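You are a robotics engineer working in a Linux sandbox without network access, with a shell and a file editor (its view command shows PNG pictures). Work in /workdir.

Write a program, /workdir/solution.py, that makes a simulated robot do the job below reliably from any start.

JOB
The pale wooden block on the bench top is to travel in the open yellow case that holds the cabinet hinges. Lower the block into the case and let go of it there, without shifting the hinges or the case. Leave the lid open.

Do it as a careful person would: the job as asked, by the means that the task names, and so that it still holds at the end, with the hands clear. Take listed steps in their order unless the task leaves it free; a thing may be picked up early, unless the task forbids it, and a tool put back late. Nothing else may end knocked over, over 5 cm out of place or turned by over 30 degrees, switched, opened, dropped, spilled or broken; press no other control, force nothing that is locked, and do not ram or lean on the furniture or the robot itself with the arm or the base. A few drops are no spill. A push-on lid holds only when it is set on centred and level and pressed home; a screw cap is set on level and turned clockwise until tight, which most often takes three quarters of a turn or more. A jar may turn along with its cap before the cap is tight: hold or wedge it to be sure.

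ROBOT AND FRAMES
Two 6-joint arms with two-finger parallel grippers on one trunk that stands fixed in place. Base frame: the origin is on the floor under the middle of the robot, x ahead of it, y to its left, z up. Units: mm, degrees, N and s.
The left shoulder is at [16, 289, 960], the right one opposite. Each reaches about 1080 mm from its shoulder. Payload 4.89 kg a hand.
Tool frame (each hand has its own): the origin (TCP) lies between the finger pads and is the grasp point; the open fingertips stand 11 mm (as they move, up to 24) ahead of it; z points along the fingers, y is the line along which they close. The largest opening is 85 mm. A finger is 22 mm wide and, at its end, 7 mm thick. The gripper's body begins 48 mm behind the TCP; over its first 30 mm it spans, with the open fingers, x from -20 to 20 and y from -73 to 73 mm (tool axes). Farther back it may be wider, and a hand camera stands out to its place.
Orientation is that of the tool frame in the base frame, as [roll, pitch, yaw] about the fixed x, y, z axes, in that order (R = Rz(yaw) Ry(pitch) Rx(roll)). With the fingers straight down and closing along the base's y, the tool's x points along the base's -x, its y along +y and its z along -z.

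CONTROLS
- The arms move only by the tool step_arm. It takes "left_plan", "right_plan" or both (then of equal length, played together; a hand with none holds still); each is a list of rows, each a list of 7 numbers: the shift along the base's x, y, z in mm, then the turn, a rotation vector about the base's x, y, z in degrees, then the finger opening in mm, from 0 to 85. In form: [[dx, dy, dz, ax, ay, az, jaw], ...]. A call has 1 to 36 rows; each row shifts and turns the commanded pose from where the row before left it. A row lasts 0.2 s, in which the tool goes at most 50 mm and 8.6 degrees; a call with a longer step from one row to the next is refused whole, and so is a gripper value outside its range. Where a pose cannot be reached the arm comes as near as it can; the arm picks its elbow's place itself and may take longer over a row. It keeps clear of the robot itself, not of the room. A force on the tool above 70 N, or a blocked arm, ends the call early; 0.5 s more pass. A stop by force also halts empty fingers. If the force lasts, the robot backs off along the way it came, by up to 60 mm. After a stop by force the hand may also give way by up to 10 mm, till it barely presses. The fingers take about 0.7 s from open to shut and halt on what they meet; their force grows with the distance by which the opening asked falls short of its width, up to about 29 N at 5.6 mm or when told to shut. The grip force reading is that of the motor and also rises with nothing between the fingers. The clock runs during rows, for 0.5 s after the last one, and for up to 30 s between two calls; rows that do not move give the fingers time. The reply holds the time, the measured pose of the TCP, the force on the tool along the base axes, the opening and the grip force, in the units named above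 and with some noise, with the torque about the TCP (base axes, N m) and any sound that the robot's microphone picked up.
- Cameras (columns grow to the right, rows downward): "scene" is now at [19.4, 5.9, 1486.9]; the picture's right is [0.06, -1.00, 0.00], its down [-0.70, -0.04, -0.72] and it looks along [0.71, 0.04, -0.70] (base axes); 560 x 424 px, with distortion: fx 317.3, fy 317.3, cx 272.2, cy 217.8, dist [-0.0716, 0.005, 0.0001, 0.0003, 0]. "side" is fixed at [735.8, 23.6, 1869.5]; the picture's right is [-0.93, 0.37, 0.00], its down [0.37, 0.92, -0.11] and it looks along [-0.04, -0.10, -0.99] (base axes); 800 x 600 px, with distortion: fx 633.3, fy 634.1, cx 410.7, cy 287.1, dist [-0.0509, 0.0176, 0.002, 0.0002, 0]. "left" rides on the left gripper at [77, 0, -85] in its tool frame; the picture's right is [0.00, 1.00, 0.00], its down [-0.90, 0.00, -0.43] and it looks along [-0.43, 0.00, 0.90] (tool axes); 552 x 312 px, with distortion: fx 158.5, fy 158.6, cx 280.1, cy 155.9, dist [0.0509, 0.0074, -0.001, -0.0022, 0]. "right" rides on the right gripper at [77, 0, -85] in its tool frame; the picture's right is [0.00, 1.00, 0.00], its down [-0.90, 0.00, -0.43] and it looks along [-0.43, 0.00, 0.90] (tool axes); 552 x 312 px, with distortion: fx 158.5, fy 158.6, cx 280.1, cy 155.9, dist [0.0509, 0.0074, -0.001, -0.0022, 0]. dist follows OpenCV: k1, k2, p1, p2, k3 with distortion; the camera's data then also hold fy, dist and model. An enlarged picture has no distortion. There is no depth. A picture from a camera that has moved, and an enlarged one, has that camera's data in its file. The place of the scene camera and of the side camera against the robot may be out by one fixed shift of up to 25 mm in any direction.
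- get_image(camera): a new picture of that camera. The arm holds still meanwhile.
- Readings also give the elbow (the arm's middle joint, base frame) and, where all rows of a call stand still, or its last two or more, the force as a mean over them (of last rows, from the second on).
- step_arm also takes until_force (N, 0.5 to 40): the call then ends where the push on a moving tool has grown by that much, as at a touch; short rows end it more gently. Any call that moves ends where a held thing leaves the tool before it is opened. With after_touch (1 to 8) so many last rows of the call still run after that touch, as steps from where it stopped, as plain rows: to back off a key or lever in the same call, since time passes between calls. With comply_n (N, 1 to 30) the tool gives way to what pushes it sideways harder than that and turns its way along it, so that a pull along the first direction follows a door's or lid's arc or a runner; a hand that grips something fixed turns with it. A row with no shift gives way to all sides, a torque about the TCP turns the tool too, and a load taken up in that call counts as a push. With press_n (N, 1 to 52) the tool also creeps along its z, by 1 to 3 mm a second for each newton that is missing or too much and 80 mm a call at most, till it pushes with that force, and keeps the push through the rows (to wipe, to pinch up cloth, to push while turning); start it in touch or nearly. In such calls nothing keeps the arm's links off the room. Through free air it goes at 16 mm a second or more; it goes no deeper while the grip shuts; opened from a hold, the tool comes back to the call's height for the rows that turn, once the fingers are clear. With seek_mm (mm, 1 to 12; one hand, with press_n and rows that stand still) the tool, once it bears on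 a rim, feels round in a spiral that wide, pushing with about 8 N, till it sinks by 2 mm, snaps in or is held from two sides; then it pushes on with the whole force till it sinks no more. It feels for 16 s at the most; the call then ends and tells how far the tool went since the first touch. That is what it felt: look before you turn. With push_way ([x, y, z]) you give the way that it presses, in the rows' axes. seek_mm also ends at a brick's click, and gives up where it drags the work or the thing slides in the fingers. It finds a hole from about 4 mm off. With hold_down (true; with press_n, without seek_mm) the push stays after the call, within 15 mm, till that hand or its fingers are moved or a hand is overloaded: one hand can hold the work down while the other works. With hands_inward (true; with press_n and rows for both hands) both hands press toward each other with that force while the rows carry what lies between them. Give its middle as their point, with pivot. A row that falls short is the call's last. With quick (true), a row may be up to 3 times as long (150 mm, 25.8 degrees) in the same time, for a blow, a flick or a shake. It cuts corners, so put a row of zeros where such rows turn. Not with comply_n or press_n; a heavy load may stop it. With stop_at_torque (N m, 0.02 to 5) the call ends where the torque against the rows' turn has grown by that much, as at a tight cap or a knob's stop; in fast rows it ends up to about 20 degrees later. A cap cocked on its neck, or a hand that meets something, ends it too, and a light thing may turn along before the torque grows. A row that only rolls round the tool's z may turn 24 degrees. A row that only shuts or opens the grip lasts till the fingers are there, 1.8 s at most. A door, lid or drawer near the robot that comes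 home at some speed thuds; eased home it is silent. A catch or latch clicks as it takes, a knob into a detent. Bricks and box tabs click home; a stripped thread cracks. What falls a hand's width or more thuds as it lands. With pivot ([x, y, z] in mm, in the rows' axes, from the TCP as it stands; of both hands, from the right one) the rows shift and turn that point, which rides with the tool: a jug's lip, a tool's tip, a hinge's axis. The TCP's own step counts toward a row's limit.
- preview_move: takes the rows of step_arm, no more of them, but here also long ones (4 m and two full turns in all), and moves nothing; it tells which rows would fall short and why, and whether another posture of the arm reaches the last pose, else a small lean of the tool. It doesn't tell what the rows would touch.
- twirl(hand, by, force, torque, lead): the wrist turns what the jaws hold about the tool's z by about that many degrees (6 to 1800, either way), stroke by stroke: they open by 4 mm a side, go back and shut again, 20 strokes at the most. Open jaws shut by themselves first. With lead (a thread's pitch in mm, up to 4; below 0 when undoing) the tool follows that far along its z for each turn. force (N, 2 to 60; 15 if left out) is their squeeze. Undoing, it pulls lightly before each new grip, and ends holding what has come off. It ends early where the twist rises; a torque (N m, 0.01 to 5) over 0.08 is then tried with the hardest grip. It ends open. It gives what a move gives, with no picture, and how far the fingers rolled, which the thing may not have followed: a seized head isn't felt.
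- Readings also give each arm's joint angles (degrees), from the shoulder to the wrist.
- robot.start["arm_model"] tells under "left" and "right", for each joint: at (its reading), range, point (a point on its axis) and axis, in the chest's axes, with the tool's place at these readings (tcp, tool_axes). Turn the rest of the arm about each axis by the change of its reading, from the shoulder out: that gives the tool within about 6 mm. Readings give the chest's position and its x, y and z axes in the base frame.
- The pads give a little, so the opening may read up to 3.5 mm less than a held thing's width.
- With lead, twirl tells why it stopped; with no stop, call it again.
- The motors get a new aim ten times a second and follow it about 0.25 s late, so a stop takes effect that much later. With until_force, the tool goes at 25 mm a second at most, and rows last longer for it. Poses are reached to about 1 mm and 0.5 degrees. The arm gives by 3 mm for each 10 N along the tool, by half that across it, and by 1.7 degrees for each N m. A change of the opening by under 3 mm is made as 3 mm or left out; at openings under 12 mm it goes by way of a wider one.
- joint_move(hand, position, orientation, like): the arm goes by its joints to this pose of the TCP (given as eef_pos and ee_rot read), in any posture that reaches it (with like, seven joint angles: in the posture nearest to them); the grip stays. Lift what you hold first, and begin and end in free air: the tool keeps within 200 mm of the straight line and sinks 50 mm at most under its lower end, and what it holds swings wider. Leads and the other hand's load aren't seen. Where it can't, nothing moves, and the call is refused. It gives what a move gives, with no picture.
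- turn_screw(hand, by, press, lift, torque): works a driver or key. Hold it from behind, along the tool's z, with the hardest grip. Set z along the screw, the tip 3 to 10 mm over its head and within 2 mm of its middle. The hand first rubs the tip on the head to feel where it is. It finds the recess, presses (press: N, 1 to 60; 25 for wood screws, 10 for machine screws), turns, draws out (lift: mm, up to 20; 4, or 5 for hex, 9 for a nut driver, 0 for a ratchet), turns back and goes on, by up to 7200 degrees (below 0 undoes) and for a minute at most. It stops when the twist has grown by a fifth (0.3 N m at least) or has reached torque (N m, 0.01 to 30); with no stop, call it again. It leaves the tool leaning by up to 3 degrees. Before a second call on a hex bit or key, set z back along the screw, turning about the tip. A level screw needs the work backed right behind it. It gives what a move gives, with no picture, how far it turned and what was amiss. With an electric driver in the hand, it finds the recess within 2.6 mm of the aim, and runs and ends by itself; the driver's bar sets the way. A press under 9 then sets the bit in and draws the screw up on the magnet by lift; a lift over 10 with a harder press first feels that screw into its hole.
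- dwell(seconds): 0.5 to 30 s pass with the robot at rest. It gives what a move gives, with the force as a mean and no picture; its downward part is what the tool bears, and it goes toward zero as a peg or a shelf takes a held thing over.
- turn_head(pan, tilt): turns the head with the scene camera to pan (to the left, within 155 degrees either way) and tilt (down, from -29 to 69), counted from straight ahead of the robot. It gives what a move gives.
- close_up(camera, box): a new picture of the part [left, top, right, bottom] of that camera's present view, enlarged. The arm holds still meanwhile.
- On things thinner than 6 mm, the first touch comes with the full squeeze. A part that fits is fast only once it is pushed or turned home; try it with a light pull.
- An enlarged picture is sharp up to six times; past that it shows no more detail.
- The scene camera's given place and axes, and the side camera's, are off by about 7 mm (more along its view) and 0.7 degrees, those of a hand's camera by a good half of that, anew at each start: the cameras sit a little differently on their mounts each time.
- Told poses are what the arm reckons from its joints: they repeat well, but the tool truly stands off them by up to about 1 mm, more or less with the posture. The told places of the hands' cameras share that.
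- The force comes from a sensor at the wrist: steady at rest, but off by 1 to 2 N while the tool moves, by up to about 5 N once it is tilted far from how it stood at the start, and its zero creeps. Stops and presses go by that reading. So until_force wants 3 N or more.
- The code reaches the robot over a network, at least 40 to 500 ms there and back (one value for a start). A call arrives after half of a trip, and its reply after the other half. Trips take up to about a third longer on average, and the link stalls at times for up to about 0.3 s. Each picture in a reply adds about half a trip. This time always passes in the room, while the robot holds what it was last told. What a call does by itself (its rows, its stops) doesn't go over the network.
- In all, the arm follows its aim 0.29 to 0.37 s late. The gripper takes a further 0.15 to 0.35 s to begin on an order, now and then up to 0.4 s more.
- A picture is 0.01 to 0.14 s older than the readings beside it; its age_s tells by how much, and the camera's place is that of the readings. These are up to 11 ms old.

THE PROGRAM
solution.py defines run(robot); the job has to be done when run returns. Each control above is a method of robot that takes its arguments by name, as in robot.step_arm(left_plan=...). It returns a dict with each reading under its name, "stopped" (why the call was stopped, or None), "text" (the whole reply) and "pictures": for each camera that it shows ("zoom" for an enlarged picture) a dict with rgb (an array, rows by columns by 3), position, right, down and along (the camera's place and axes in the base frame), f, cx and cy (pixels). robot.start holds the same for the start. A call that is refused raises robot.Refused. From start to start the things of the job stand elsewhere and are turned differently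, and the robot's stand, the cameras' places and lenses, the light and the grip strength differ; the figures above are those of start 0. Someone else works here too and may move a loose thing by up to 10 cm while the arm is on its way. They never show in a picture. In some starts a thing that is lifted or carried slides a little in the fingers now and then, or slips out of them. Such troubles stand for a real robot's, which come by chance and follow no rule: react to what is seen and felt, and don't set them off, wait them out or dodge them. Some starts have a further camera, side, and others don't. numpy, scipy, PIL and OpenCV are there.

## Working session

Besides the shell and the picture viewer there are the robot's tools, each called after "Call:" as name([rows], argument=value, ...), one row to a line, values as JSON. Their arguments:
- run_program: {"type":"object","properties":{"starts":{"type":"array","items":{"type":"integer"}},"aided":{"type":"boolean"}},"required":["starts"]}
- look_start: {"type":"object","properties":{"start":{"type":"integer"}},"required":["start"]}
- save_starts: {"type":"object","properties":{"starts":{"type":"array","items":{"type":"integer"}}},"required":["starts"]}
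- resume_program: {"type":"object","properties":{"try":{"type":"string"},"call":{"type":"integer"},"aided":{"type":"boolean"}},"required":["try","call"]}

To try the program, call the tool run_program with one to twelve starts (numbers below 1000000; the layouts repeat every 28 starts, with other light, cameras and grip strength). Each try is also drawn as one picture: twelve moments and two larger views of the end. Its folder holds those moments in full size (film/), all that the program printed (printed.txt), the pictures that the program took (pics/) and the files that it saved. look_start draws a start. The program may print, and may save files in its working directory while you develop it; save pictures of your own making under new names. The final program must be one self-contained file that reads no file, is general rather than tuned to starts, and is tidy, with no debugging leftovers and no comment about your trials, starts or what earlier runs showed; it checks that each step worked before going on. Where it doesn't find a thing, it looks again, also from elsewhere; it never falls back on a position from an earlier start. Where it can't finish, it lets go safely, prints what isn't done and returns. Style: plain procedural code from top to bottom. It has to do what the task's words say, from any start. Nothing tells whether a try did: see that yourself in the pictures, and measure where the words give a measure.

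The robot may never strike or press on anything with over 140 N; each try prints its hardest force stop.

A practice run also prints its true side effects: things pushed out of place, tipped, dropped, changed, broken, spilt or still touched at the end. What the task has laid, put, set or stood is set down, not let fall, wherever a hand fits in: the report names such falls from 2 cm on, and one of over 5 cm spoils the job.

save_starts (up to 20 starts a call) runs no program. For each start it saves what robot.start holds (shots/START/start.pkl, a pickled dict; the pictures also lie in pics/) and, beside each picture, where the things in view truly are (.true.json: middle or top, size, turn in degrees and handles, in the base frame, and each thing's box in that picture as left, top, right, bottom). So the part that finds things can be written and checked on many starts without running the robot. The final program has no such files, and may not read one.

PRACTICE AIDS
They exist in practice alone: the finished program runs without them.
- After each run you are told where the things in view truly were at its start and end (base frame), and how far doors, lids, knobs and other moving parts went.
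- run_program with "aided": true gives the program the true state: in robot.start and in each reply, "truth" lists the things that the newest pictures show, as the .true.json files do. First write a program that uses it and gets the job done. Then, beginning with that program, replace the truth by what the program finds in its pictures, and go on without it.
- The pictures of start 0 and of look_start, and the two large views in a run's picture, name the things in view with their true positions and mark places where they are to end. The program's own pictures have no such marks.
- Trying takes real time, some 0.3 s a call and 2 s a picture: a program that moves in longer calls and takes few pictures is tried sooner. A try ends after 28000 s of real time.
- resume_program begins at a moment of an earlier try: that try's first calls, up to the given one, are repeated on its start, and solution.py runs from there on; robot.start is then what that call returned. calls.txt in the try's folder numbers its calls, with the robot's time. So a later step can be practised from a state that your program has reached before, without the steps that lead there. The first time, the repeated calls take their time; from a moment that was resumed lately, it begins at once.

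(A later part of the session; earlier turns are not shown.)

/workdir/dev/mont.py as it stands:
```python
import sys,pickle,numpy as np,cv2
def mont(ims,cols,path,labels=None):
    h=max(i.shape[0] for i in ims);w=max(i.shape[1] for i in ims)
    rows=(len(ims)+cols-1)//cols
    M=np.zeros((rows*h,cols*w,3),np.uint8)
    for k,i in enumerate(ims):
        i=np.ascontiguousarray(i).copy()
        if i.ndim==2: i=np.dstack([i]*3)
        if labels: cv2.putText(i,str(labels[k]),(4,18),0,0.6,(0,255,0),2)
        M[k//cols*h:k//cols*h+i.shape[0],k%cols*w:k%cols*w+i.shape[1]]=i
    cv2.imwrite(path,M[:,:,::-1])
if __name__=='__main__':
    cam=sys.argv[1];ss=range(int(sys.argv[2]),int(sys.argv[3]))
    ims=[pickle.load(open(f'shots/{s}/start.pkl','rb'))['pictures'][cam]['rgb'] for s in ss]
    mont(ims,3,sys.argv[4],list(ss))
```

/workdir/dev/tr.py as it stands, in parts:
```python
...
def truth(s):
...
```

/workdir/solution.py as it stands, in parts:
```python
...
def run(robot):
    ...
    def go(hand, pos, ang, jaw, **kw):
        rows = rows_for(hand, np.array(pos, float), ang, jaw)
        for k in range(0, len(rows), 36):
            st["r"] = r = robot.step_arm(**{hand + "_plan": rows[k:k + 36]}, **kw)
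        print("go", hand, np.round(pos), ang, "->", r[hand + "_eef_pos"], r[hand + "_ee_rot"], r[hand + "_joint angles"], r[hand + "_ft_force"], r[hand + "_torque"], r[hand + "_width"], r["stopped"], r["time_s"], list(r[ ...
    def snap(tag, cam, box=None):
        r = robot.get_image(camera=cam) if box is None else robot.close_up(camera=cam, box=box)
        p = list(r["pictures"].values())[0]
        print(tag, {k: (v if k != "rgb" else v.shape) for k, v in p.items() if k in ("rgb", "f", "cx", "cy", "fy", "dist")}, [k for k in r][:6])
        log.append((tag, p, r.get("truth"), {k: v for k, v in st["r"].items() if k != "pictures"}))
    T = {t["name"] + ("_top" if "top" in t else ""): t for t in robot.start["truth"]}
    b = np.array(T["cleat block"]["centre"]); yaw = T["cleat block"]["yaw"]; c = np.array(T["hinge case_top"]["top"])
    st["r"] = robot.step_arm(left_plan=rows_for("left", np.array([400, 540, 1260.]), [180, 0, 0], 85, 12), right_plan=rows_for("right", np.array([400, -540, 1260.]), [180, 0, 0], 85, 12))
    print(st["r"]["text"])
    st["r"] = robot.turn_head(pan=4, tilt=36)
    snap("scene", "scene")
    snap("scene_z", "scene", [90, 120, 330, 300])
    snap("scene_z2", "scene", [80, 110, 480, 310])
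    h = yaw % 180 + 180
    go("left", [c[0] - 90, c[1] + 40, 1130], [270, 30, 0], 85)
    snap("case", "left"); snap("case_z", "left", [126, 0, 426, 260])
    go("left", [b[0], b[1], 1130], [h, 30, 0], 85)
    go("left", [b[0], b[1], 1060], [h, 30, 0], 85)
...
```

```bash
cd /workdir; R=runs/004_start11; ls $R $R/pics | head -60 | tr '\n' ' '; grep -E '^go|^scene|^case|^hover|left_ft|left_torq|left_grip' $R/printed.txt | cut -c1-260; python3 - <<'E'
import pickle,sys
sys.path.insert(0,'dev')
from mont import mont
L=pickle.load(open('runs/004_start11/log.pkl','rb'))
L=[l for l in L if l[0] not in('in_side',)]
mont([l[1]['rgb'] for l in L[:9]],3,'dev/a.png',[l[0] for l in L[:9]])
mont([l[1]['rgb'] for l in L[9:]],3,'dev/b.png',[l[0] for l in L[9:]])
E
```

```text
runs/004_start11: calls.txt film film.png log.pkl pics printed.txt solution.py  runs/004_start11/pics: 000_left.json 000_left.png 000_right.json 000_right.png 000_scene.json 000_scene.png 000_side.json 000_side.png 003_scene.json 003_scene.png 004_zoom.json 004_zoom.png 005_zoom.json 005_zoom.png 008_left.json 008_left.png 009_zoom.json 009_zoom.png 013_left.json 013_left.png 014_zoom.json 014_zoom.png 017_left.json 017_left.png 020_left.json 020_left.png 023_left.json 023_left.png 024_zoom.json 024_zoom.png 028_left.json 028_left.png 029_zoom.json 029_zoom.png 030_side.json 030_side.png 033_left.json 033_left.png 034_zoom.json 034_zoom.png left_ft_force: [0.1, -0.2, 0.3]
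left_torque: [0.04, 0.02, -0.01]
left_gripper_force: 0.0
scene {'f': 324.8, 'cx': 272.2, 'cy': 217.8, 'fy': 324.8, 'dist': array([-0.0716,  0.005 ,  0.0001,  0.0003,  0.    ]), 'rgb': (424, 560, 3)} ['stopped', 'text', 'taken', 'truth', 'pictures']
scene_z {'f': 735.3, 'cx': 426.7, 'cy': 228.4, 'rgb': (420, 560, 3)} ['stopped', 'text', '2.26 times; it has an f, cx and cy of its own', 'truth', 'pictures']
scene_z2 {'f': 438.1, 'cx': 268.5, 'cy': 221.0, 'rgb': (420, 560, 3)} ['stopped', 'text', '1.35 times; it has an f, cx and cy of its own', 'truth', 'pictures']
go left [ 820.  -29. 1130.] [270, 30, 0] -> [821.7, -28.0, 1131.4] [179.9, -29.8, -89.9] [14.0, 54.7, 0.0, 17.2, 79.7, 61.2, 106.1] [-1.2, -1.9, -1.3] [0.15, -0.16, 0.12] 85.3 None 10.6 []
case {'f': 158.5, 'cx': 280.1, 'cy': 155.9, 'fy': 158.6, 'dist': array([ 0.0509,  0.0074, -0.001 , -0.0022,  0.    ]), 'rgb': (312, 552, 3)} ['stopped', 'text', 'taken', 'truth', 'pictures']
case_z {'f': 199.4, 'cx': 279.4, 'cy': 186.0, 'rgb': (315, 552, 3)} ['stopped', 'text', '1.26 times; it has an f, cx and cy of its own', 'truth', 'pictures']
go left [ 729.  226. 1130.] [230.0, 30, 0] -> [729.0, 225.3, 1129.1] [-179.8, -29.9, -130.2] [-2.5, 38.5, 0.0, 39.3, 56.7, 68.3, 43.3] [-0.1, -3.1, -1.5] [0.34, 0.05, -0.14] 85.3 None 14.4 []
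go left [ 729.  226. 1060.] [230.0, 30, 0] -> [728.6, 225.1, 1060.4] [179.8, -30.4, -130.0] [-2.5, 37.4, 0.0, 51.3, 67.0, 68.3, 43.2] [-0.6, -2.7, -1.3] [0.31, -0.03, -0.07] 85.3 None 15.7 []
hover {'f': 158.5, 'cx': 280.1, 'cy': 155.9, 'fy': 158.6, 'dist': array([ 0.0509,  0.0074, -0.001 , -0.0022,  0.    ]), 'rgb': (312, 552, 3)} ['stopped', 'text', 'taken', 'truth', 'pictures']
hover_z {'f': 255.1, 'cx': 281.5, 'cy': 180.9, 'rgb': (315, 552, 3)} ['stopped', 'text', '1.61 times; it has an f, cx and cy of its own', 'truth', 'pictures']
go left [729. 226. 943.] [230.0, 30, 0] -> [729.3, 225.9, 942.9] [-179.8, -30.0, -130.2] [-2.5, 39.3, 0.0, 65.4, 83.5, 68.3, 43.2] [-0.5, -2.9, -1.5] [0.32, 0.0, -0.09] 64.5 None 21.8 []
go left [729. 226. 943.] [230.0, 30, 0] -> [729.1, 226.7, 942.7] [-179.8, -30.0, -129.7] [-2.6, 39.2, 0.0, 65.8, 83.8, 68.2, 43.6] [-0.4, -1.9, 0.0] [0.17, 0.14, -0.12] 38.1 None 24.3 []
left_ft_force: [-0.4, -1.9, 0.0]
left_torque: [0.17, 0.14, -0.12]
left_gripper_force: 40.6
go left [ 729.  226. 1060.] [230.0, 30, 0] -> [728.4, 225.7, 1060.2] [179.7, -29.6, -129.9] [-2.4, 37.0, 0.0, 51.9, 67.8, 68.8, 43.6] [0.3, -2.6, -4.0] [0.27, 0.12, -0.16] 38.1 None 25.8 []
go left [ 855.  -14. 1060.] [270, 30, 0] -> [855.8, -13.4, 1059.7] [-180.0, -30.2, -90.2] [12.3, 57.6, 0.0, 22.3, 87.0, 60.5, 104.0] [-1.6, -2.1, -2.8] [0.21, -0.2, 0.15] 38.1 None 28.4 []
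left_ft_force: [-1.8, -1.9, -2.7]
left_torque: [0.2, -0.21, 0.15]
left_gripper_force: 40.4
go left [855. -14. 940.] [270, 30, 0] -> [855.2, -14.4, 947.8] [-179.9, -30.2, -90.2] [12.4, 56.8, 0.0, 40.2, 104.2, 60.5, 104.1] [-1.9, -2.6, -2.2] [0.33, -0.23, 0.17] 38.1 stopped in row 3 (left hand): the force on the tool changed by as much as was asked; t
left_ft_force: [-1.9, -2.6, -2.2]
left_torque: [0.33, -0.23, 0.17]
left_gripper_force: 40.3
go left [855. -14. 948.] [270, 30, 0] -> [855.0, -13.7, 948.0] [-179.9, -29.7, -89.7] [12.5, 56.7, 0.0, 40.4, 104.4, 61.1, 104.8] [-1.3, -2.5, -0.7] [0.29, -0.17, 0.12] 47.2 None 38.5 []
go left [ 855.  -14. 1068.] [270, 30, 0] -> [854.9, -14.6, 1067.2] [-179.8, -30.2, -90.2] [12.5, 57.9, 0.0, 20.6, 85.7, 60.6, 104.2] [-1.2, -2.1, -1.1] [0.19, -0.16, 0.08] 47.2 None 40.0 []
```

View /workdir/dev/a.png

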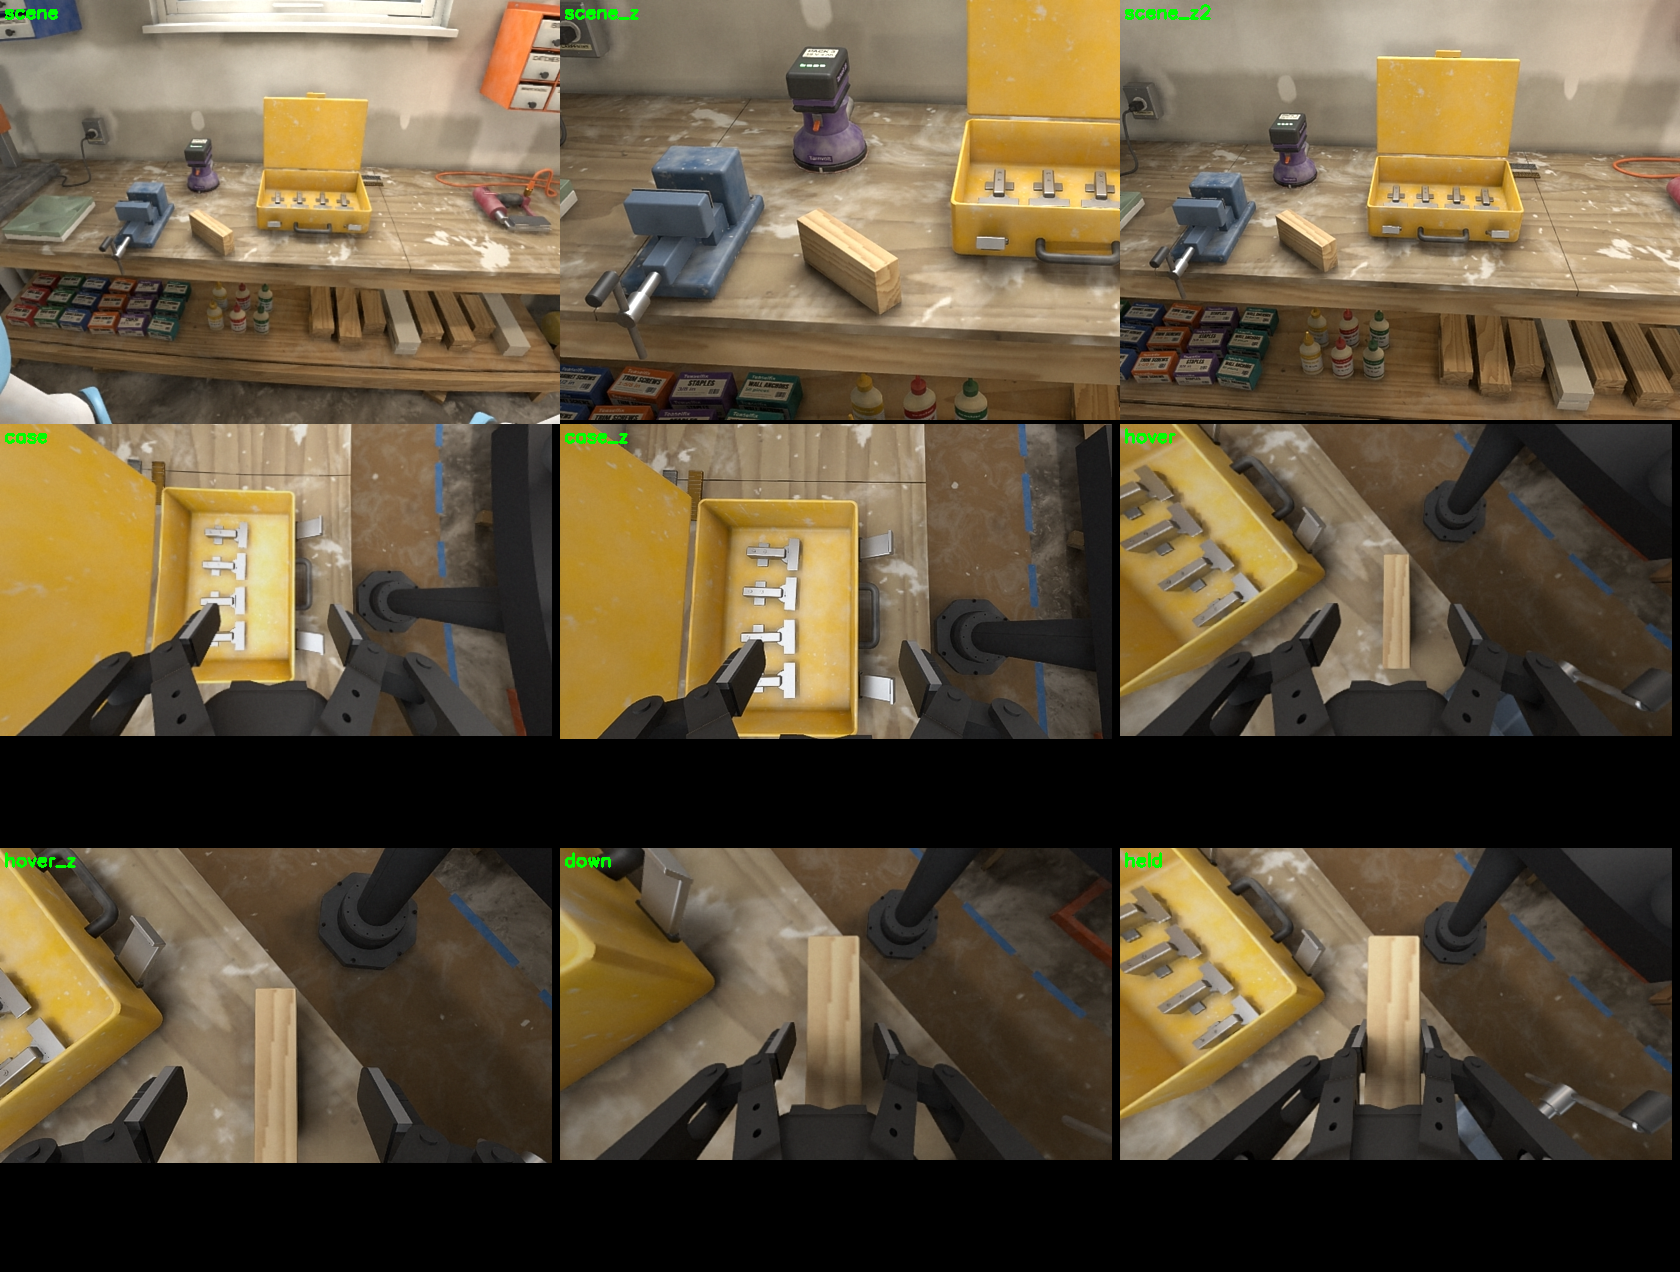

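View /workdir/dev/b.png

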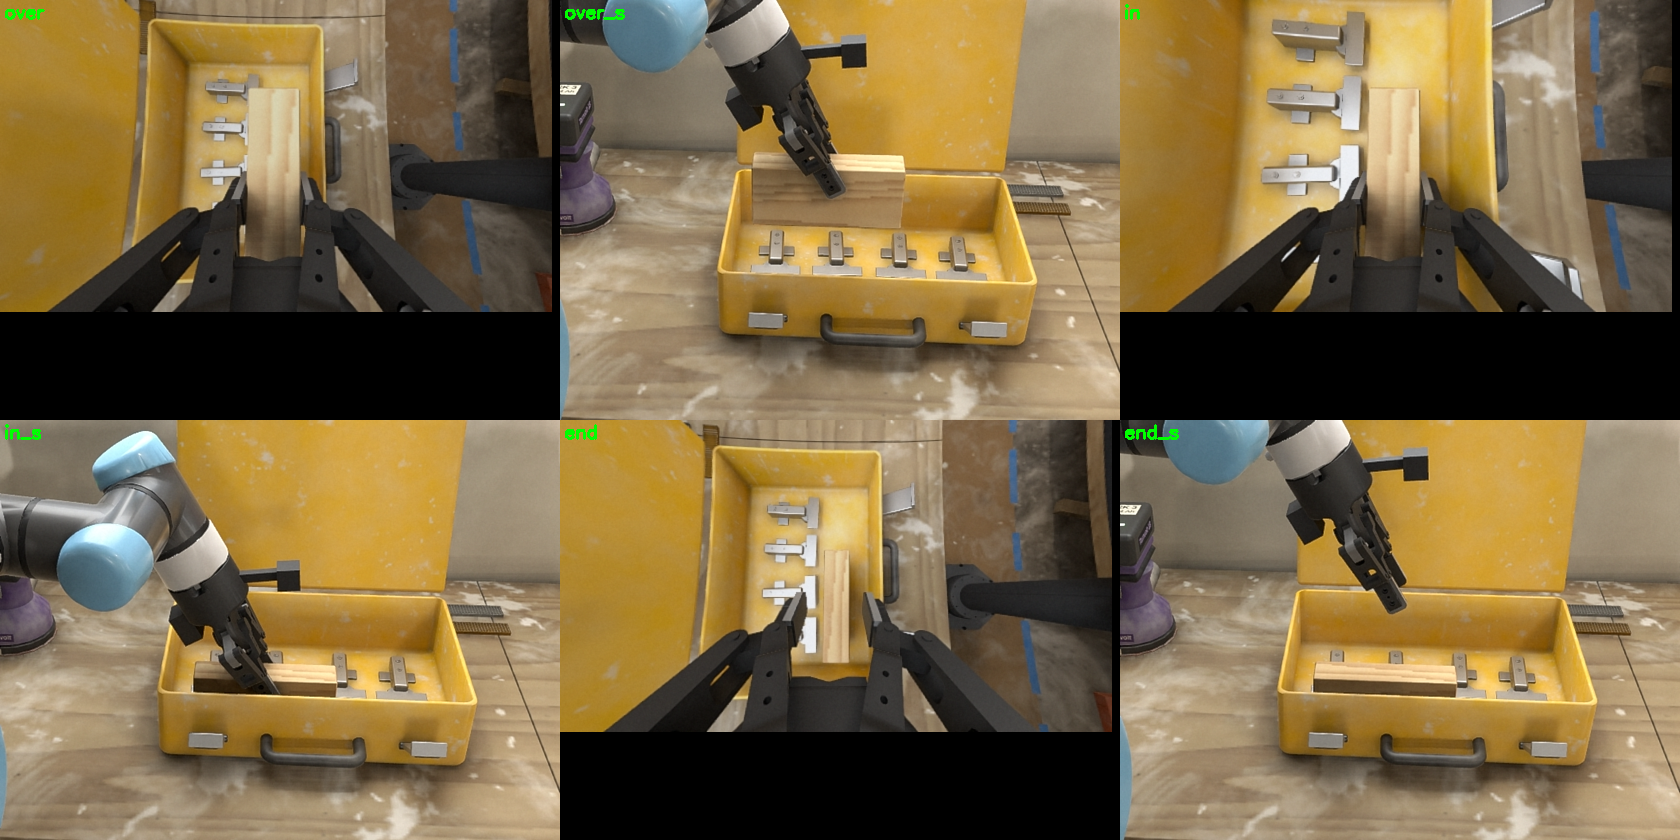

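```bash
cd /workdir; cat > dev/util.py <<'E'
import numpy as np,cv2,pickle
from scipy.spatial.transform import Rotation as Rot
def project(p,P):
    d=np.asarray(P,float)-p['position'];z=d@p['along'];x=d@p['right']/z;y=d@p['down']/z
    k1,k2,p1,p2,k3=p.get('dist',np.zeros(5));r=x*x+y*y;s=1+r*(k1+r*(k2+r*k3))
    return np.stack([p['cx']+p['f']*(x*s+2*p1*x*y+p2*(r+2*x*x)),p['cy']+p.get('fy',p['f'])*(y*s+p1*(r+2*y*y)+2*p2*x*y)],-1)
def plane(p,o,a,b,A,B,sc,grid=20):
    u,v=np.meshgrid(np.arange(A[0],A[1],1/sc),np.arange(B[0],B[1],1/sc))
    uv=project(p,np.array(o)+u[...,None]*np.array(a)+v[...,None]*np.array(b)).astype('f4')
    im=cv2.remap(p['rgb'],uv[...,0],uv[...,1],cv2.INTER_CUBIC)
    if grid:
        o=im.copy()
        for g in range(-1000,1000,grid):
            x=int((g-A[0])*sc);y=int((g-B[0])*sc)
            cv2.line(o,(x,0),(x,5000),(0,255,255),1);cv2.line(o,(0,y),(5000,y),(0,255,255),1)
        im=cv2.addWeighted(im,.7,o,.3,0)
        for g in range(-1000,1000,grid*2):
            x=int((g-A[0])*sc);y=int((g-B[0])*sc)
            cv2.putText(im,str(g),(x,12),0,.4,(255,0,0),1);cv2.putText(im,str(g),(0,y),0,.4,(255,0,0),1)
    return im
E
python3 - <<'E'
import sys;sys.path.insert(0,'dev')
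from util import *;from mont import mont
L={l[0]:l for l in pickle.load(open('runs/004_start11/log.pkl','rb'))}
_,p,t,r=L['over_s'];R=Rot.from_euler('xyz',r['left_ee_rot'],degrees=True).as_matrix()
a=plane(p,r['left_eef_pos'],R[:,0],R[:,2],(-140,140),(-220,100),2.2)
c=np.array([910,-69,0])
b=plane(L['case_z'][1],c+[0,0,965],[1,0,0],[0,1,0],(-140,140),(-180,180),2.2)
d=plane(L['case_z'][1],c+[0,0,888],[1,0,0],[0,1,0],(-140,140),(-180,180),2.2)
mont([a,b,d],3,'dev/a.png')
seen={}
for l in L.values():
    for x in l[2] or []: seen[x['name']+str('top' in x)]=x
for x in seen.values(): print({k:v for k,v in x.items() if k in('name','centre','size','yaw','foot_top_z')})
for k in('held','hover'):
  _,p,t,r=L[k];R=Rot.from_euler('xyz',r['left_ee_rot'],degrees=True).as_matrix();print((p['position']-r['left_eef_pos'])@R,p['along']@R,project(p,r['left_eef_pos']))
E
```

```text
{'name': 'cleat block', 'centre': [855.0, -15.0, 920.0], 'size': [160.0, 38.0, 70.0], 'yaw': 90.0, 'foot_top_z': [885.0, 955.0]}
{'name': 'hinge case', 'size': [316.0, 216.0], 'yaw': -90.0}
{'name': 'vise handle', 'centre': [595.0, 450.0, 942.0]}
{'name': 'hinge case left latch', 'centre': [754.0, 44.0, 930.0]}
{'name': 'hinge case', 'centre': [887.0, -69.0, 922.0], 'size': [340.0, 287.0, 85.0], 'yaw': -90.0, 'foot_top_z': [880.0, 965.0]}
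{'name': 'hinge case lid', 'centre': [1062.0, -69.0, 1084.0]}
{'name': 'hinge case right latch', 'centre': [754.0, -182.0, 930.0]}
{'name': 'cabinet hinge', 'centre': [938.0, -181.0, 895.0], 'size': [45.0, 92.0, 20.0], 'yaw': -92.0, 'foot_top_z': [885.0, 905.0]}
{'name': 'palm sander switch', 'centre': [998.0, 331.0, 961.0]}
{'name': 'battery pack', 'centre': [1048.0, 331.0, 1020.0], 'size': [72.0, 112.0, 56.0], 'yaw': -90.0, 'foot_top_z': [992.0, 1048.0]}
{'name': 'vise jaw', 'centre': [728.0, 450.0, 953.0]}
{'name': 'palm sander', 'centre': [1080.0, 331.0, 942.0], 'size': [116.0, 179.0, 100.0], 'yaw': -90.0, 'foot_top_z': [892.0, 992.0]}
{'name': 'sander pad', 'centre': [1048.0, 331.0, 886.0]}
{'name': 'brad nail strip', 'centre': [1148.0, -299.0, 882.0], 'size': [100.0, 26.0, 5.0], 'yaw': -90.0, 'foot_top_z': [880.0, 885.0]}
[ 77.95110639   0.12079818 -84.98858994] [-0.4288595  -0.00294307  0.90335858] [280.31745669 204.97836774]
[ 7.76704852e+01  7.19729994e-02 -8.45161556e+01] [-0.4308409  -0.00202981  0.90233769] [280.19176251 204.77988438]
```

View /workdir/dev/a.png

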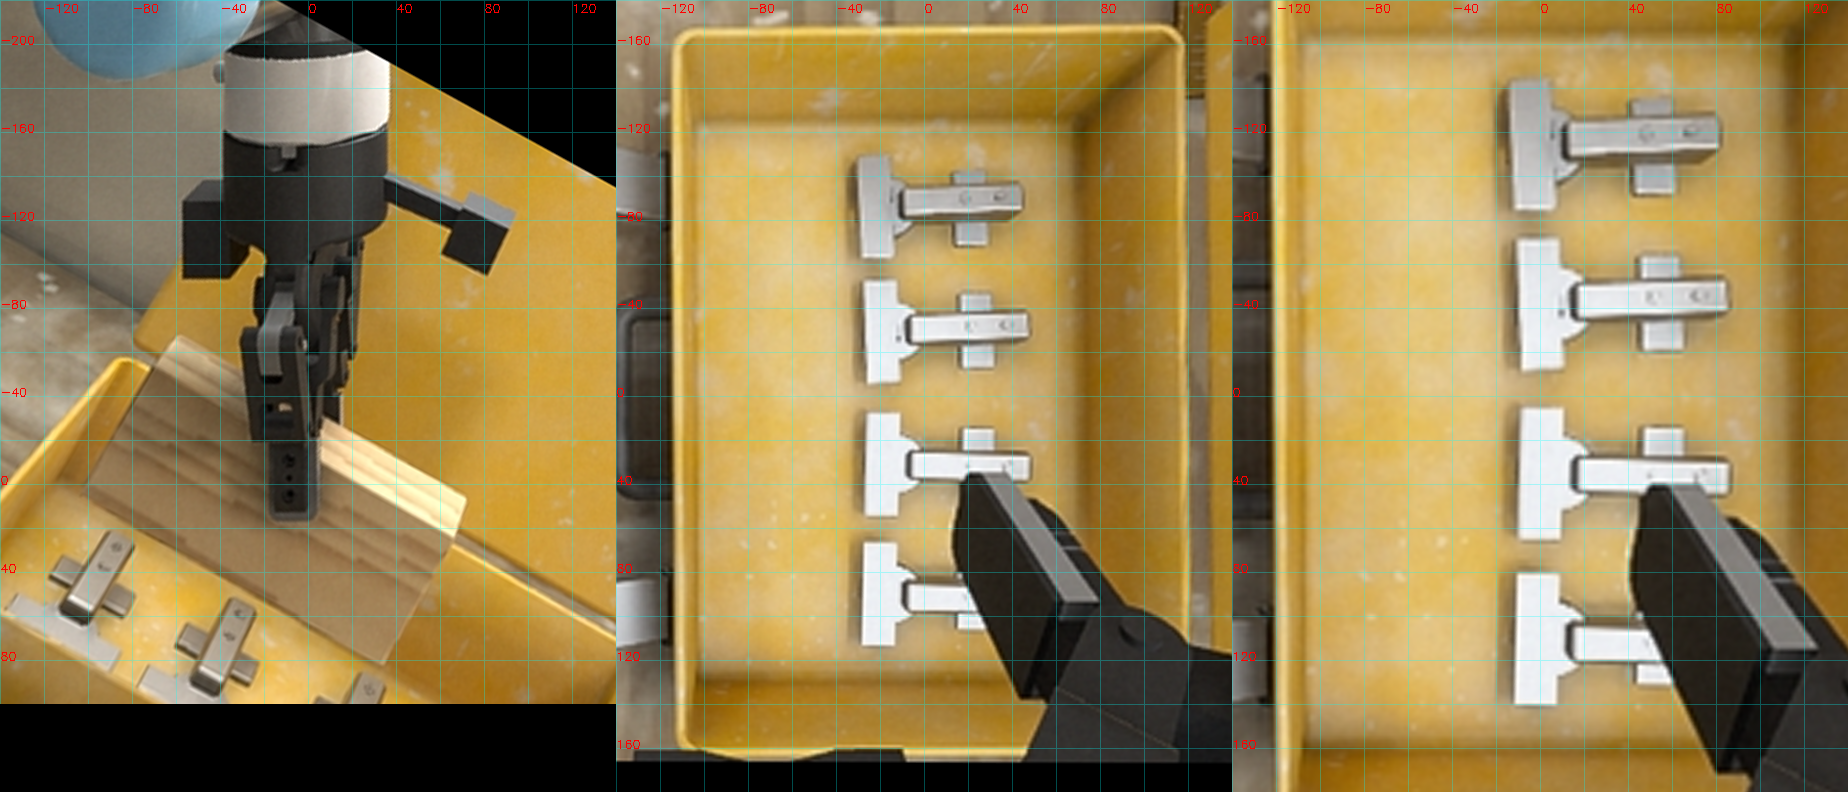

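```bash
cd /workdir; cp solution.py dev/explore1.py; python3 - <<'E'
s=open('dev/explore1.py').read()
s=s[:s.index('    st["r"] = robot.turn_head')].replace('    print(st["r"]["text"])\n','').replace('        print("go"','        0 and print("go"')
s+='''
    for tilt, z in ((0,948),(20,948),(30,948),(30,940),(40,948),(45,948),(0,925),(0,915)):
        go("left", [c[0]-35, c[1]+30, 1060], [270, tilt, 0], 46)
        go("left", [c[0]-35, c[1]+30, 975], [270, tilt, 0], 46)
        go("left", [c[0]-35, c[1]+30, z], [270, tilt, 0], 46, until_force=4)
        s0=st["r"]["stopped"]
        st["r"]=robot.step_arm(left_plan=[[-2,0,0,0,0,0,46]]*30, until_force=3)
        print(tilt, z, s0, "touch at", np.round(np.array(st["r"]["left_eef_pos"])-c,1), st["r"]["left_ft_force"], (st["r"]["stopped"] or "")[:20])
        go("left", [c[0]-40, c[1]+30, z], [270, tilt, 0], 46)
        go("left", [c[0]-40, c[1]+30, 1060], [270, tilt, 0], 46)
'''
open('solution.py','w').write(s)
E
```

```text
(no output)
```

Call:
run_program(starts=[24], aided=true)

```text
start 24: the program ran to its end; ended at 100 s after 49 calls; force stops 0; side effects: none; picture: runs/005_start24/film.png
truly, at the start (base frame, mm): cleat block middle [656.0, 343.0, 915.0], turned -149.0 degrees; hinge case top [860.0, 24.0, 885.0], turned -90.0 degrees; vise handle middle [545.0, 550.0, 942.0], turned to 0.0 degrees (shut 0.0, open 2700.0); vise jaw middle [678.0, 550.0, 953.0], slid to 0.0 (shut 0.0, open 45.0); hinge case left latch middle [704.0, 137.0, 930.0], turned to 60.0 degrees (shut 0.0, open 60.0)
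truly, at the end (base frame, mm): cleat block middle [656.0, 343.0, 915.0], turned -149.0 degrees; hinge case top [855.0, 25.0, 885.0], turned -90.0 degrees; hinge case middle [831.0, 25.0, 922.0], turned -90.0 degrees; cabinet hinge middle [897.0, 64.0, 895.0], turned -90.0 degrees; hinge case lid middle [1006.0, 26.0, 1084.0], turned to 100.0 degrees (shut 0.0, open 100.0); cabinet hinge middle [886.0, -14.0, 895.0], turned -91.0 degrees; hinge case left latch middle [698.0, 137.0, 930.0], turned to 60.0 degrees (shut 0.0, open 60.0); cabinet hinge middle [882.0, 138.0, 895.0], turned -88.0 degrees; cabinet hinge middle [883.0, -87.0, 895.0], turned -92.0 degrees; hinge case right latch middle [700.0, -89.0, 930.0], turned to 60.0 degrees (shut 0.0, open 60.0); brad nail strip middle [1048.0, -206.0, 882.0], turned -90.0 degrees; palm sander switch middle [948.0, 424.0, 961.0], turned to -24.0 degrees (shut -24.0, open 24.0); battery pack middle [998.0, 424.0, 1020.0], turned -90.0 degrees; brad nail strip middle [1098.0, -206.0, 882.0], turned -90.0 degrees; palm sander middle [1030.0, 424.0, 942.0], turned -90.0 degrees; sander pad middle [998.0, 424.0, 886.0], turned to 0.0 degrees (shut 0.0, open 360.0)
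truly, parts that move: vise handle turns from 0 (shut) to 2700 (open) degrees: 0 at the start, 0 to 0 on the way, 0 at the end; vise jaw slides from 0 (shut) to 45 (open) mm: 0 at the start, 0 to 0 on the way, 0 at the end; hinge case left latch turns from 0 (shut) to 60 (open) degrees: 60 at the start, 60 to 60 on the way, 60 at the end; hinge case lid turns from 0 (shut) to 100 (open) degrees: 100 at the start, 100 to 100 on the way, 100 at the end; hinge case right latch turns from 0 (shut) to 60 (open) degrees: 60 at the start, 60 to 60 on the way, 60 at the end; palm sander switch turns from -24 (shut) to 24 (open) degrees: -24 at the start, -24 to -24 on the way, -24 at the end; sander pad turns from 0 (shut) to 360 (open) degrees: 0 at the start, 0 to 0 on the way, 0 at the end
0 948 None touch at [-77.7  29.8  63.4] [0.1, -0.2, 0.3] stopped in row 24 (l
20 948 None touch at [-71.   30.4  63. ] [-0.7, 0.6, -0.1] stopped in row 21 (l
30 948 None touch at [-62.8  30.7  63.3] [-0.6, -0.1, 0.1] stopped in row 16 (l
30 940 None touch at [-60.7  30.2  55.7] [-0.5, -0.3, 0.5] stopped in row 15 (l
40 948 None touch at [-62.1  29.6  62.4] [-0.5, 0.0, -0.3] stopped in row 16 (l
45 948 None touch at [-62.   30.2  62.8] [-0.3, 0.1, 0.1] stopped in row 16 (l
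0 925 None touch at [-60.7  29.5  39.4] [-0.4, -0.5, 0.0] stopped in row 15 (l
0 915 stopped in row 2 (left hand): the force on the tool changed by as much as was asked; the commanded pose now lies on the row's line, as far along as the tool got touch at [-60.4  29.5  34.3] [0.3, -0.5, 0.3] stopped in row 15 (l
```

```bash
cd /workdir; cat > dev/p1_vision.py <<'E'
"""Put the pale wooden block into the open yellow case, beside the hinges.

Lengths are in mm and angles in degrees, in the base frame.
A box's pose is [x, y, z, yaw, pitch, roll] of its middle.
A hand's pose is [x, y, z, heading, tilt, lean] of its TCP: the heading is the way that its camera
side faces, the tilt swings the fingers that way and the lean swings them sideways.
"""
import cv2
import numpy as np
from scipy import ndimage
from scipy.spatial.transform import Rotation

BENCH_Z = 880.0
CASE = np.array([230.0, 330.0, 85.0])
WALL = 5.0
FLOOR_Z = BENCH_Z + WALL
RIM_Z = BENCH_Z + CASE[2]
BLOCK = {"on edge": np.array([160.0, 38.0, 70.0]),
         "flat": np.array([160.0, 70.0, 38.0]),
         "on end": np.array([70.0, 38.0, 160.0])}


# ---------------------------------------------------------------- geometry

def grid(*axes):
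    """Every combination of the given values, one to a row."""
    return np.stack(np.meshgrid(*axes, indexing="ij"), -1).reshape(-1, len(axes)).astype(float)


def span(half, step):
    """Values from -half to half that include zero."""
    return step * np.arange(-(half // step), half // step + 1)


def box_axes(poses):
    """Rotation matrices of box poses."""
    angles = np.asarray(poses)[..., [3, 5, 4]] * [1, 1, -1]
    return Rotation.from_euler("ZXY", angles, degrees=True).as_matrix()


def tool_axes(poses):
    """Rotation matrices of hand poses."""
    return box_axes(poses) * [1, -1, -1]


def project(picture, points):
    """Pixels of points, and whether the picture covers them."""
    rays = points - picture["position"]
    depth = rays @ picture["along"]
    x = rays @ picture["right"] / np.maximum(depth, 1.0)
    y = rays @ picture["down"] / np.maximum(depth, 1.0)
    k1, k2, p1, p2, k3 = picture.get("dist", np.zeros(5))
    r2 = np.minimum(x * x + y * y, 5.0)
    gain = 1 + r2 * (k1 + r2 * (k2 + r2 * k3))
    u = picture["cx"] + picture["f"] * (x * gain + 2 * p1 * x * y + p2 * (r2 + 2 * x * x))
    v = picture["cy"] + picture.get("fy", picture["f"]) * (y * gain + 2 * p2 * x * y + p1 * (r2 + 2 * y * y))
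    rows, columns = picture["rgb"].shape[:2]
    covered = (depth > 20) & (r2 < 5) & (u > 1) & (u < columns - 2) & (v > 1) & (v < rows - 2)
    return np.stack([u, v], -1), covered


def sample(image, pixels):
    """An image's interpolated values at pixels."""
    flat = pixels.reshape(-1, 2).astype(np.float32)
    table = np.pad(flat, ((0, -len(flat) % 1024), (0, 0))).reshape(-1, 1024, 2)
    values = cv2.remap(image, table, None, cv2.INTER_LINEAR, borderMode=cv2.BORDER_REPLICATE)
    return values.reshape((-1,) + image.shape[2:])[:len(flat)].reshape(pixels.shape[:-1] + image.shape[2:])


# ---------------------------------------------------------------- seeing

def prepare(picture, opening=None):
    """Add colour maps to a picture, and for a hand camera the part that the gripper hides."""
    lab = cv2.cvtColor(picture["rgb"].astype(np.float32) / 255, cv2.COLOR_RGB2Lab)
    hidden = np.zeros(lab.shape[:2], np.float32)
    if opening is not None:
        v, u = np.indices(hidden.shape)
        x, y = (u - picture["cx"]) / picture["f"], (v - picture["cy"]) / picture["f"]
        fingers = (np.abs(x) > opening / 280) & (y > np.maximum(0.07, 0.45 * np.abs(x) - 0.15))
        hidden[fingers | (y > 0.57)] = 1
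    return dict(picture, lab=lab, hidden=hidden)


def outline(picture, image, poses, size, gap, count):
    """Image values just inside and outside the outlines of boxes, by pose, edge and point, with weights."""
    axes = box_axes(poses)
    eye = np.einsum("nij,ni->nj", axes, picture["position"] - poses[:, :3])
    edges, on_outline = [], []
    for along, a, b in grid([0, 1, 2], [-1, 1], [-1, 1]).astype(int):
        i, j = (along + 1) % 3, (along + 2) % 3
        edge = np.zeros((count, 3))
        edge[:, along], edge[:, i], edge[:, j] = np.linspace(-0.8, 0.8, count), a, b
        edges.append(edge * size / 2)
        on_outline.append((a * eye[:, i] > size[i] / 2) != (b * eye[:, j] > size[j] / 2))
    on_outline = np.stack(on_outline, 1)
    chosen = np.argsort(~on_outline, axis=1, kind="stable")[:, :6]
    points = np.array(edges)[chosen] @ axes.transpose(0, 2, 1)[:, None] + poses[:, None, None, :3]
    pixels, covered = project(picture, points)
    normal = np.gradient(pixels, axis=2)[..., ::-1] * [1, -1]
    normal /= np.linalg.norm(normal, axis=-1, keepdims=True) + 1e-9
    middle = project(picture, poses[:, None, None, :3])[0]
    normal *= gap * np.sign(np.sum(normal * (pixels - middle), -1, keepdims=True))
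    seen = covered & (sample(picture["hidden"], pixels) < 0.5)
    weight = seen & np.take_along_axis(on_outline, chosen, 1)[..., None]
    return sample(image, pixels - normal), sample(image, pixels + normal), weight.astype(np.float32)


def climb(score, pose, steps, rounds):
    """Improve a pose by trying every mix of the steps around it, halving them where none helps."""
    mixes = grid(*[[0, -1, 1]] * len(steps))
    for _ in range(12 * rounds):
        trials = pose + mixes @ steps
        scores = score(trials)
        best = int(np.argmax(scores))
        pose = trials[best]
        if best == 0:
            steps, rounds = steps / 2, rounds - 1
        if rounds == 0:
            break
    return pose, float(scores[best])


def level_steps(shift, turn):
    """Steps for climb that keep a box level."""
    return np.diag([shift, shift, 0.0, turn, 0.0, 0.0])[[0, 1, 3]]


def block_scorer(picture, size, gap, count):
    """A function that tells, from 0 to 1, how well poses fit a box of fresh wood in the picture."""
    image = cv2.GaussianBlur(picture["lab"], (0, 0), 0.45 * gap)

    def score(poses):
        inner, outer, weight = outline(picture, image, poses, size, gap, count)
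        step = (inner - outer) * np.float32([0.5, 1.0, 1.0])
        contrast = np.linalg.norm(step, axis=-1)
        tint = inner[..., 2] / (inner[..., 0] + 16)
        wooden = np.clip(tint / 0.05 - 1, 0.1, 1) * np.clip((0.62 - tint) / 0.08, 0.1, 1)
        fresher = np.where(outer[..., 2] > 0.45 * (outer[..., 0] + 16), 1, np.clip(0.7 + step[..., 2] / 10, 0.4, 1))
        support = contrast / (contrast + 4) * wooden * fresher
        edge_weight = weight.mean(2)
        edge_support = (support * weight).mean(2) / (edge_weight + 1e-6)
        return ((np.sqrt(edge_support) * edge_weight).sum(1) / np.maximum(edge_weight.sum(1), 3.0)) ** 2

    return score


def find_block(picture, low, high, stance, foot=BENCH_Z):
    """The best place for the block between two corners of the bench: its pose and its score."""
    size = BLOCK[stance]
    places = grid(np.arange(low[0], high[0], 7), np.arange(low[1], high[1], 7), [foot + size[2] / 2])
    pixels, covered = project(picture, places)
    if not covered.any():
        return None, 0.0
    yellowness = sample(cv2.GaussianBlur(picture["lab"][..., 2], (0, 0), 1.5), pixels)
    places = places[covered & (yellowness >= min(np.percentile(yellowness[covered], 45), 20))]
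    scale = picture["f"] / np.median((places - picture["position"]) @ picture["along"])
    rough = block_scorer(picture, size, max(1.5, 6 * scale), 4)
    fine = block_scorer(picture, size, max(1.3, 2 * scale), 12)
    yaws = np.arange(0, 180, 6)
    scores = np.array([rough(np.c_[places, np.tile([yaw, 0, 0], (len(places), 1))]) for yaw in yaws])
    poses = np.c_[places, yaws[scores.argmax(0)], np.zeros((len(places), 2))]
    scores = scores.max(0)
    fits = []
    for _ in range(8):
        pose = poses[np.argmax(scores)]
        scores[np.linalg.norm(places - pose[:3], axis=1) < 15] = -1
        pose = climb(rough, pose, level_steps(3, 3), 1)[0]
        fits.append(climb(fine, pose, level_steps(2, 2), 3))
    return max(fits, key=lambda fit: fit[1])


def yellow_map(picture):
    """How much each pixel has the case's yellow, from 0 to 1."""
    lab = cv2.GaussianBlur(picture["lab"], (0, 0), 0.7)
    tint = (lab[..., 2] - 0.7 * np.abs(lab[..., 1] - 4)) / (np.maximum(lab[..., 0], 35) + 16)
    return np.clip((tint - 0.28) / 0.25, 0, 1)


def spot_case(picture):
    """A rough pose of the case, from where the largest yellow patch meets the bench."""
    patches, count = ndimage.label(ndimage.binary_closing(yellow_map(picture) > 0.7, iterations=2))
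    if count == 0:
        return None
    patch = patches == 1 + np.argmax(np.bincount(patches.ravel())[1:])
    places = grid(np.arange(450, 1300, 8), span(900, 8), [BENCH_Z])
    pixels, covered = project(picture, places)
    places = places[covered & (sample(patch.astype(np.float32), pixels) > 0.5)]
    if len(places) < 300:
        return None
    front = np.percentile(places[:, 0], 1)
    side = places[places[:, 0] < front + 80, 1].mean()
    return np.array([front + CASE[0] / 2, side, BENCH_Z + CASE[2] / 2, 0, 0, 0])


def case_scorer(picture, gap, count):
    """A function that tells, from 0 to 1, how well poses fit the yellow case in the picture."""
    image = cv2.GaussianBlur(yellow_map(picture), (0, 0), 0.45 * gap)

    def score(poses):
        inner, outer, weight = outline(picture, image, poses, CASE, gap, count)
        return (np.maximum(inner - outer, 0) * weight).sum((1, 2)) / np.maximum(weight.sum((1, 2)), 2 * count)

    return score


def find_case(picture, guess, shift, turn):
    """The best pose of the case within a shift and a turn of the guess, and its score."""
    scale = picture["f"] / np.linalg.norm(guess[:3] - picture["position"])
    rough = case_scorer(picture, max(2.0, 10 * scale), 10)
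    poses = guess + grid(span(shift, 8), span(shift, 8), [0], span(turn, 3), [0], [0])
    pose = climb(rough, poses[np.argmax(rough(poses))], level_steps(4, 1.5), 2)[0]
    return climb(case_scorer(picture, 2.0, 30), pose, level_steps(2, 0.8), 4)
E
cat > dev/t1.py <<'E'
import sys,time,pickle;sys.path.insert(0,'dev')
from p1_vision import *
from tr import truth
for s in range(40):
    d=pickle.load(open(f'shots/{s}/start.pkl','rb'));t=truth(s);o=f'{s:2d}'
    for cam in('scene','side'):
        p=prepare(d['pictures'][cam]);t0=time.time()
        b,sc=find_block(p,(600,-600),(1150,650),'on edge')
        g=spot_case(p);c,cs=find_case(p,g,60,30)
        f=lambda v:' '.join(f'{x:4.0f}' for x in v)
        o+=f" | {cam} B {f(b[:2]-t['block']['centre'][:2])} {(b[3]-t['block']['yaw']+90)%180-90:4.0f} s{sc:.2f} C {f(c[:2]-t['case']['top'][:2])} {c[3]:4.1f} s{cs:.2f} {time.time()-t0:.1f}s"
    print(o)
E
python3 dev/t1.py
```

```text
 0 | scene B  -14    6   -0 s0.67 C  -24    7  0.7 s0.49 2.0s | side B  -10    8    0 s0.78 C  -15   11  0.0 s0.50 2.2s
 1 | scene B   24    8    0 s0.73 C   29   -8 10.2 s0.40 2.1s | side B    4   13    0 s0.77 C   70   80 29.2 s0.18 1.7s
 2 | scene B  -76 -450  -60 s0.66 C  -11   -1 -0.1 s0.61 1.9s | side B   -6   14    0 s0.74 C  206   -6 -29.2 s0.34 1.9s
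 3 | scene B   40   -4    5 s0.71 C   34   -7  0.0 s0.41 1.9s | side B   11  -19    0 s0.74 C    4  -17 -0.0 s0.53 1.8s
 4 | scene B   28   18   -1 s0.66 C   26   14 -0.3 s0.43 1.9s | side B    0   10    0 s0.76 C    2   11  0.1 s0.38 1.9s
 5 | scene B    7   25    1 s0.72 C   -3   17  0.3 s0.40 2.0s | side B   -6    0    0 s0.71 C   54 -227 -5.8 s0.22 2.0s
 6 | scene B  -44 -282   62 s0.63 C   13    6  0.5 s0.41 2.1s | side B   -9  -25    1 s0.72 C   62  -37 -8.7 s0.25 2.5s
 7 | scene B   48 -432    5 s0.67 C  307  148 -25.3 s0.17 2.0s | side B   14    8    0 s0.76 C   17    7  0.3 s0.49 1.8s
 8 | scene B   12   -2   -0 s0.74 C   -8   -6 -1.1 s0.43 2.0s | side B    5   -0    0 s0.78 C   10    3  0.7 s0.41 1.6s
 9 | scene B  274 -854  -63 s0.70 C   18   14  0.2 s0.49 1.9s | side B   -7   20   -0 s0.73 C   -6   87  0.1 s0.19 1.6s
10 | scene B   19  -10   -2 s0.68 C    3  -19 -2.3 s0.46 2.1s | side B  -10    6   -0 s0.76 C   -9    5 -0.2 s0.33 1.6s
11 | scene B   30   12    0 s0.66 C   19   11 -0.6 s0.51 2.1s | side B    0   14    0 s0.75 C    0   15 -0.4 s0.40 1.6s
12 | scene B    2   31   -1 s0.74 C    8   21  2.8 s0.54 1.9s | side B   -2   16   -0 s0.66 C   -4   15 -0.4 s0.36 1.8s
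13 | scene B   12   10   -0 s0.74 C   -3    5 -1.4 s0.52 2.0s | side B    0   18   -0 s0.71 C   -0   88 -1.0 s0.21 1.7s
14 | scene B   28    4   -2 s0.65 C   40  -10 11.0 s0.43 2.1s | side B    0   -8    0 s0.74 C    2   -3  0.1 s0.46 1.3s
15 | scene B   32    8    0 s0.73 C   34   -7 10.9 s0.42 2.0s | side B   14  -10    0 s0.75 C   16   -6 -0.1 s0.42 2.0s
16 | scene B   96 -600   33 s0.66 C   14   33  0.2 s0.55 2.1s | side B   -0    9    0 s0.68 C   -3    9 -0.2 s0.45 1.9s
17 | scene B   33   11   -2 s0.67 C   11    6 -0.9 s0.45 2.1s | side B  -14   12    0 s0.75 C  -16    2 -0.0 s0.34 2.3s
18 | scene B   14   18    3 s0.67 C  -12    3 -1.1 s0.36 2.5s | side B   -6    2    0 s0.80 C   -5    5  0.3 s0.49 2.5s
19 | scene B   23   -2   -0 s0.71 C   14  -15  4.1 s0.42 2.0s | side B   -4    6   -1 s0.74 C   -4    3 -0.4 s0.34 1.8s
20 | scene B   14   -1    0 s0.70 C    8    1 -0.4 s0.39 2.0s | side B    2   -8    2 s0.78 C    5  -16  0.3 s0.36 1.8s
21 | scene B   25   18    0 s0.68 C   32    7 11.1 s0.33 2.0s | side B    8   -1    0 s0.76 C    2  -16  0.5 s0.41 1.6s
22 | scene B  192 -558   -8 s0.74 C   44   26 -0.3 s0.47 2.1s | side B    8   10    0 s0.70 C   13    9  0.8 s0.51 1.9s
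23 | scene B   48   32   -0 s0.72 C   33   32  1.8 s0.37 2.2s | side B   16   -4    0 s0.73 C   12   -0 -2.4 s0.42 2.2s
24 | scene B  358 -884   34 s0.68 C   10   14  0.2 s0.51 1.9s | side B   11   10   -1 s0.76 C   10   15 -0.7 s0.30 1.8s
25 | scene B   28   22    1 s0.65 C   35   18 -0.3 s0.42 2.1s | side B    2   19   -1 s0.76 C    3  103 -4.7 s0.21 1.7s
26 | scene B  128 -532  -80 s0.72 C   25   21  1.2 s0.46 2.2s | side B   -7    0   -1 s0.76 C   -7   -2  0.4 s0.54 2.2s
27 | scene B   56  -18   -0 s0.76 C   50  -18  0.7 s0.44 2.4s | side B    6   -4    0 s0.81 C   25   96 24.0 s0.20 2.7s
28 | scene B   28   10    0 s0.73 C   37   -4 11.3 s0.37 2.0s | side B   -6   13    0 s0.77 C  -14   17  0.6 s0.33 2.2s
29 | scene B    4   18    0 s0.75 C    4   10  7.9 s0.42 1.9s | side B  -10   18    0 s0.78 C   56  119 28.0 s0.16 1.9s
30 | scene B  -18   16    2 s0.68 C   -4   21  2.5 s0.55 2.1s | side B   -6   20   -0 s0.72 C   -9   16 -3.7 s0.30 1.8s
31 | scene B   36   29    5 s0.73 C   11   17  0.8 s0.42 2.2s | side B   -6    8    0 s0.75 C    4    5  0.5 s0.42 2.1s
32 | scene B  292 -662  -39 s0.69 C   14    2  0.6 s0.53 2.0s | side B    6   -6   -1 s0.76 C   13  109 -0.2 s0.15 1.8s
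33 | scene B  -42 -246  -77 s0.65 C  -24    3 -0.6 s0.55 1.9s | side B  -20    4    0 s0.72 C  -19    2 -0.2 s0.43 2.1s
34 | scene B   44 -588  -33 s0.68 C   20    8 -1.0 s0.40 2.0s | side B   14   10    0 s0.73 C   13   12  1.6 s0.42 1.8s
35 | scene B   28    4    4 s0.70 C   22  -13  8.4 s0.42 2.0s | side B   10   -6    1 s0.70 C   12   -7 -2.4 s0.44 1.8s
36 | scene B  292 -663   36 s0.69 C  -28   27  0.0 s0.46 2.5s | side B   -8   13    0 s0.73 C  -13    7  1.8 s0.31 1.9s
37 | scene B  -10   16    0 s0.62 C  -12   13 -0.5 s0.50 1.9s | side B   -6   12   -0 s0.74 C   67  182 15.3 s0.18 1.6s
38 | scene B   20   14    2 s0.69 C   35   -4  5.8 s0.52 2.1s | side B    2    6   -0 s0.73 C    3    3 -0.1 s0.46 1.8s
39 | scene B   31   -8    0 s0.68 C   28   -9 -0.8 s0.39 2.0s | side B   -2  -10    1 s0.74 C    0   -4  0.1 s0.37 1.6s
```

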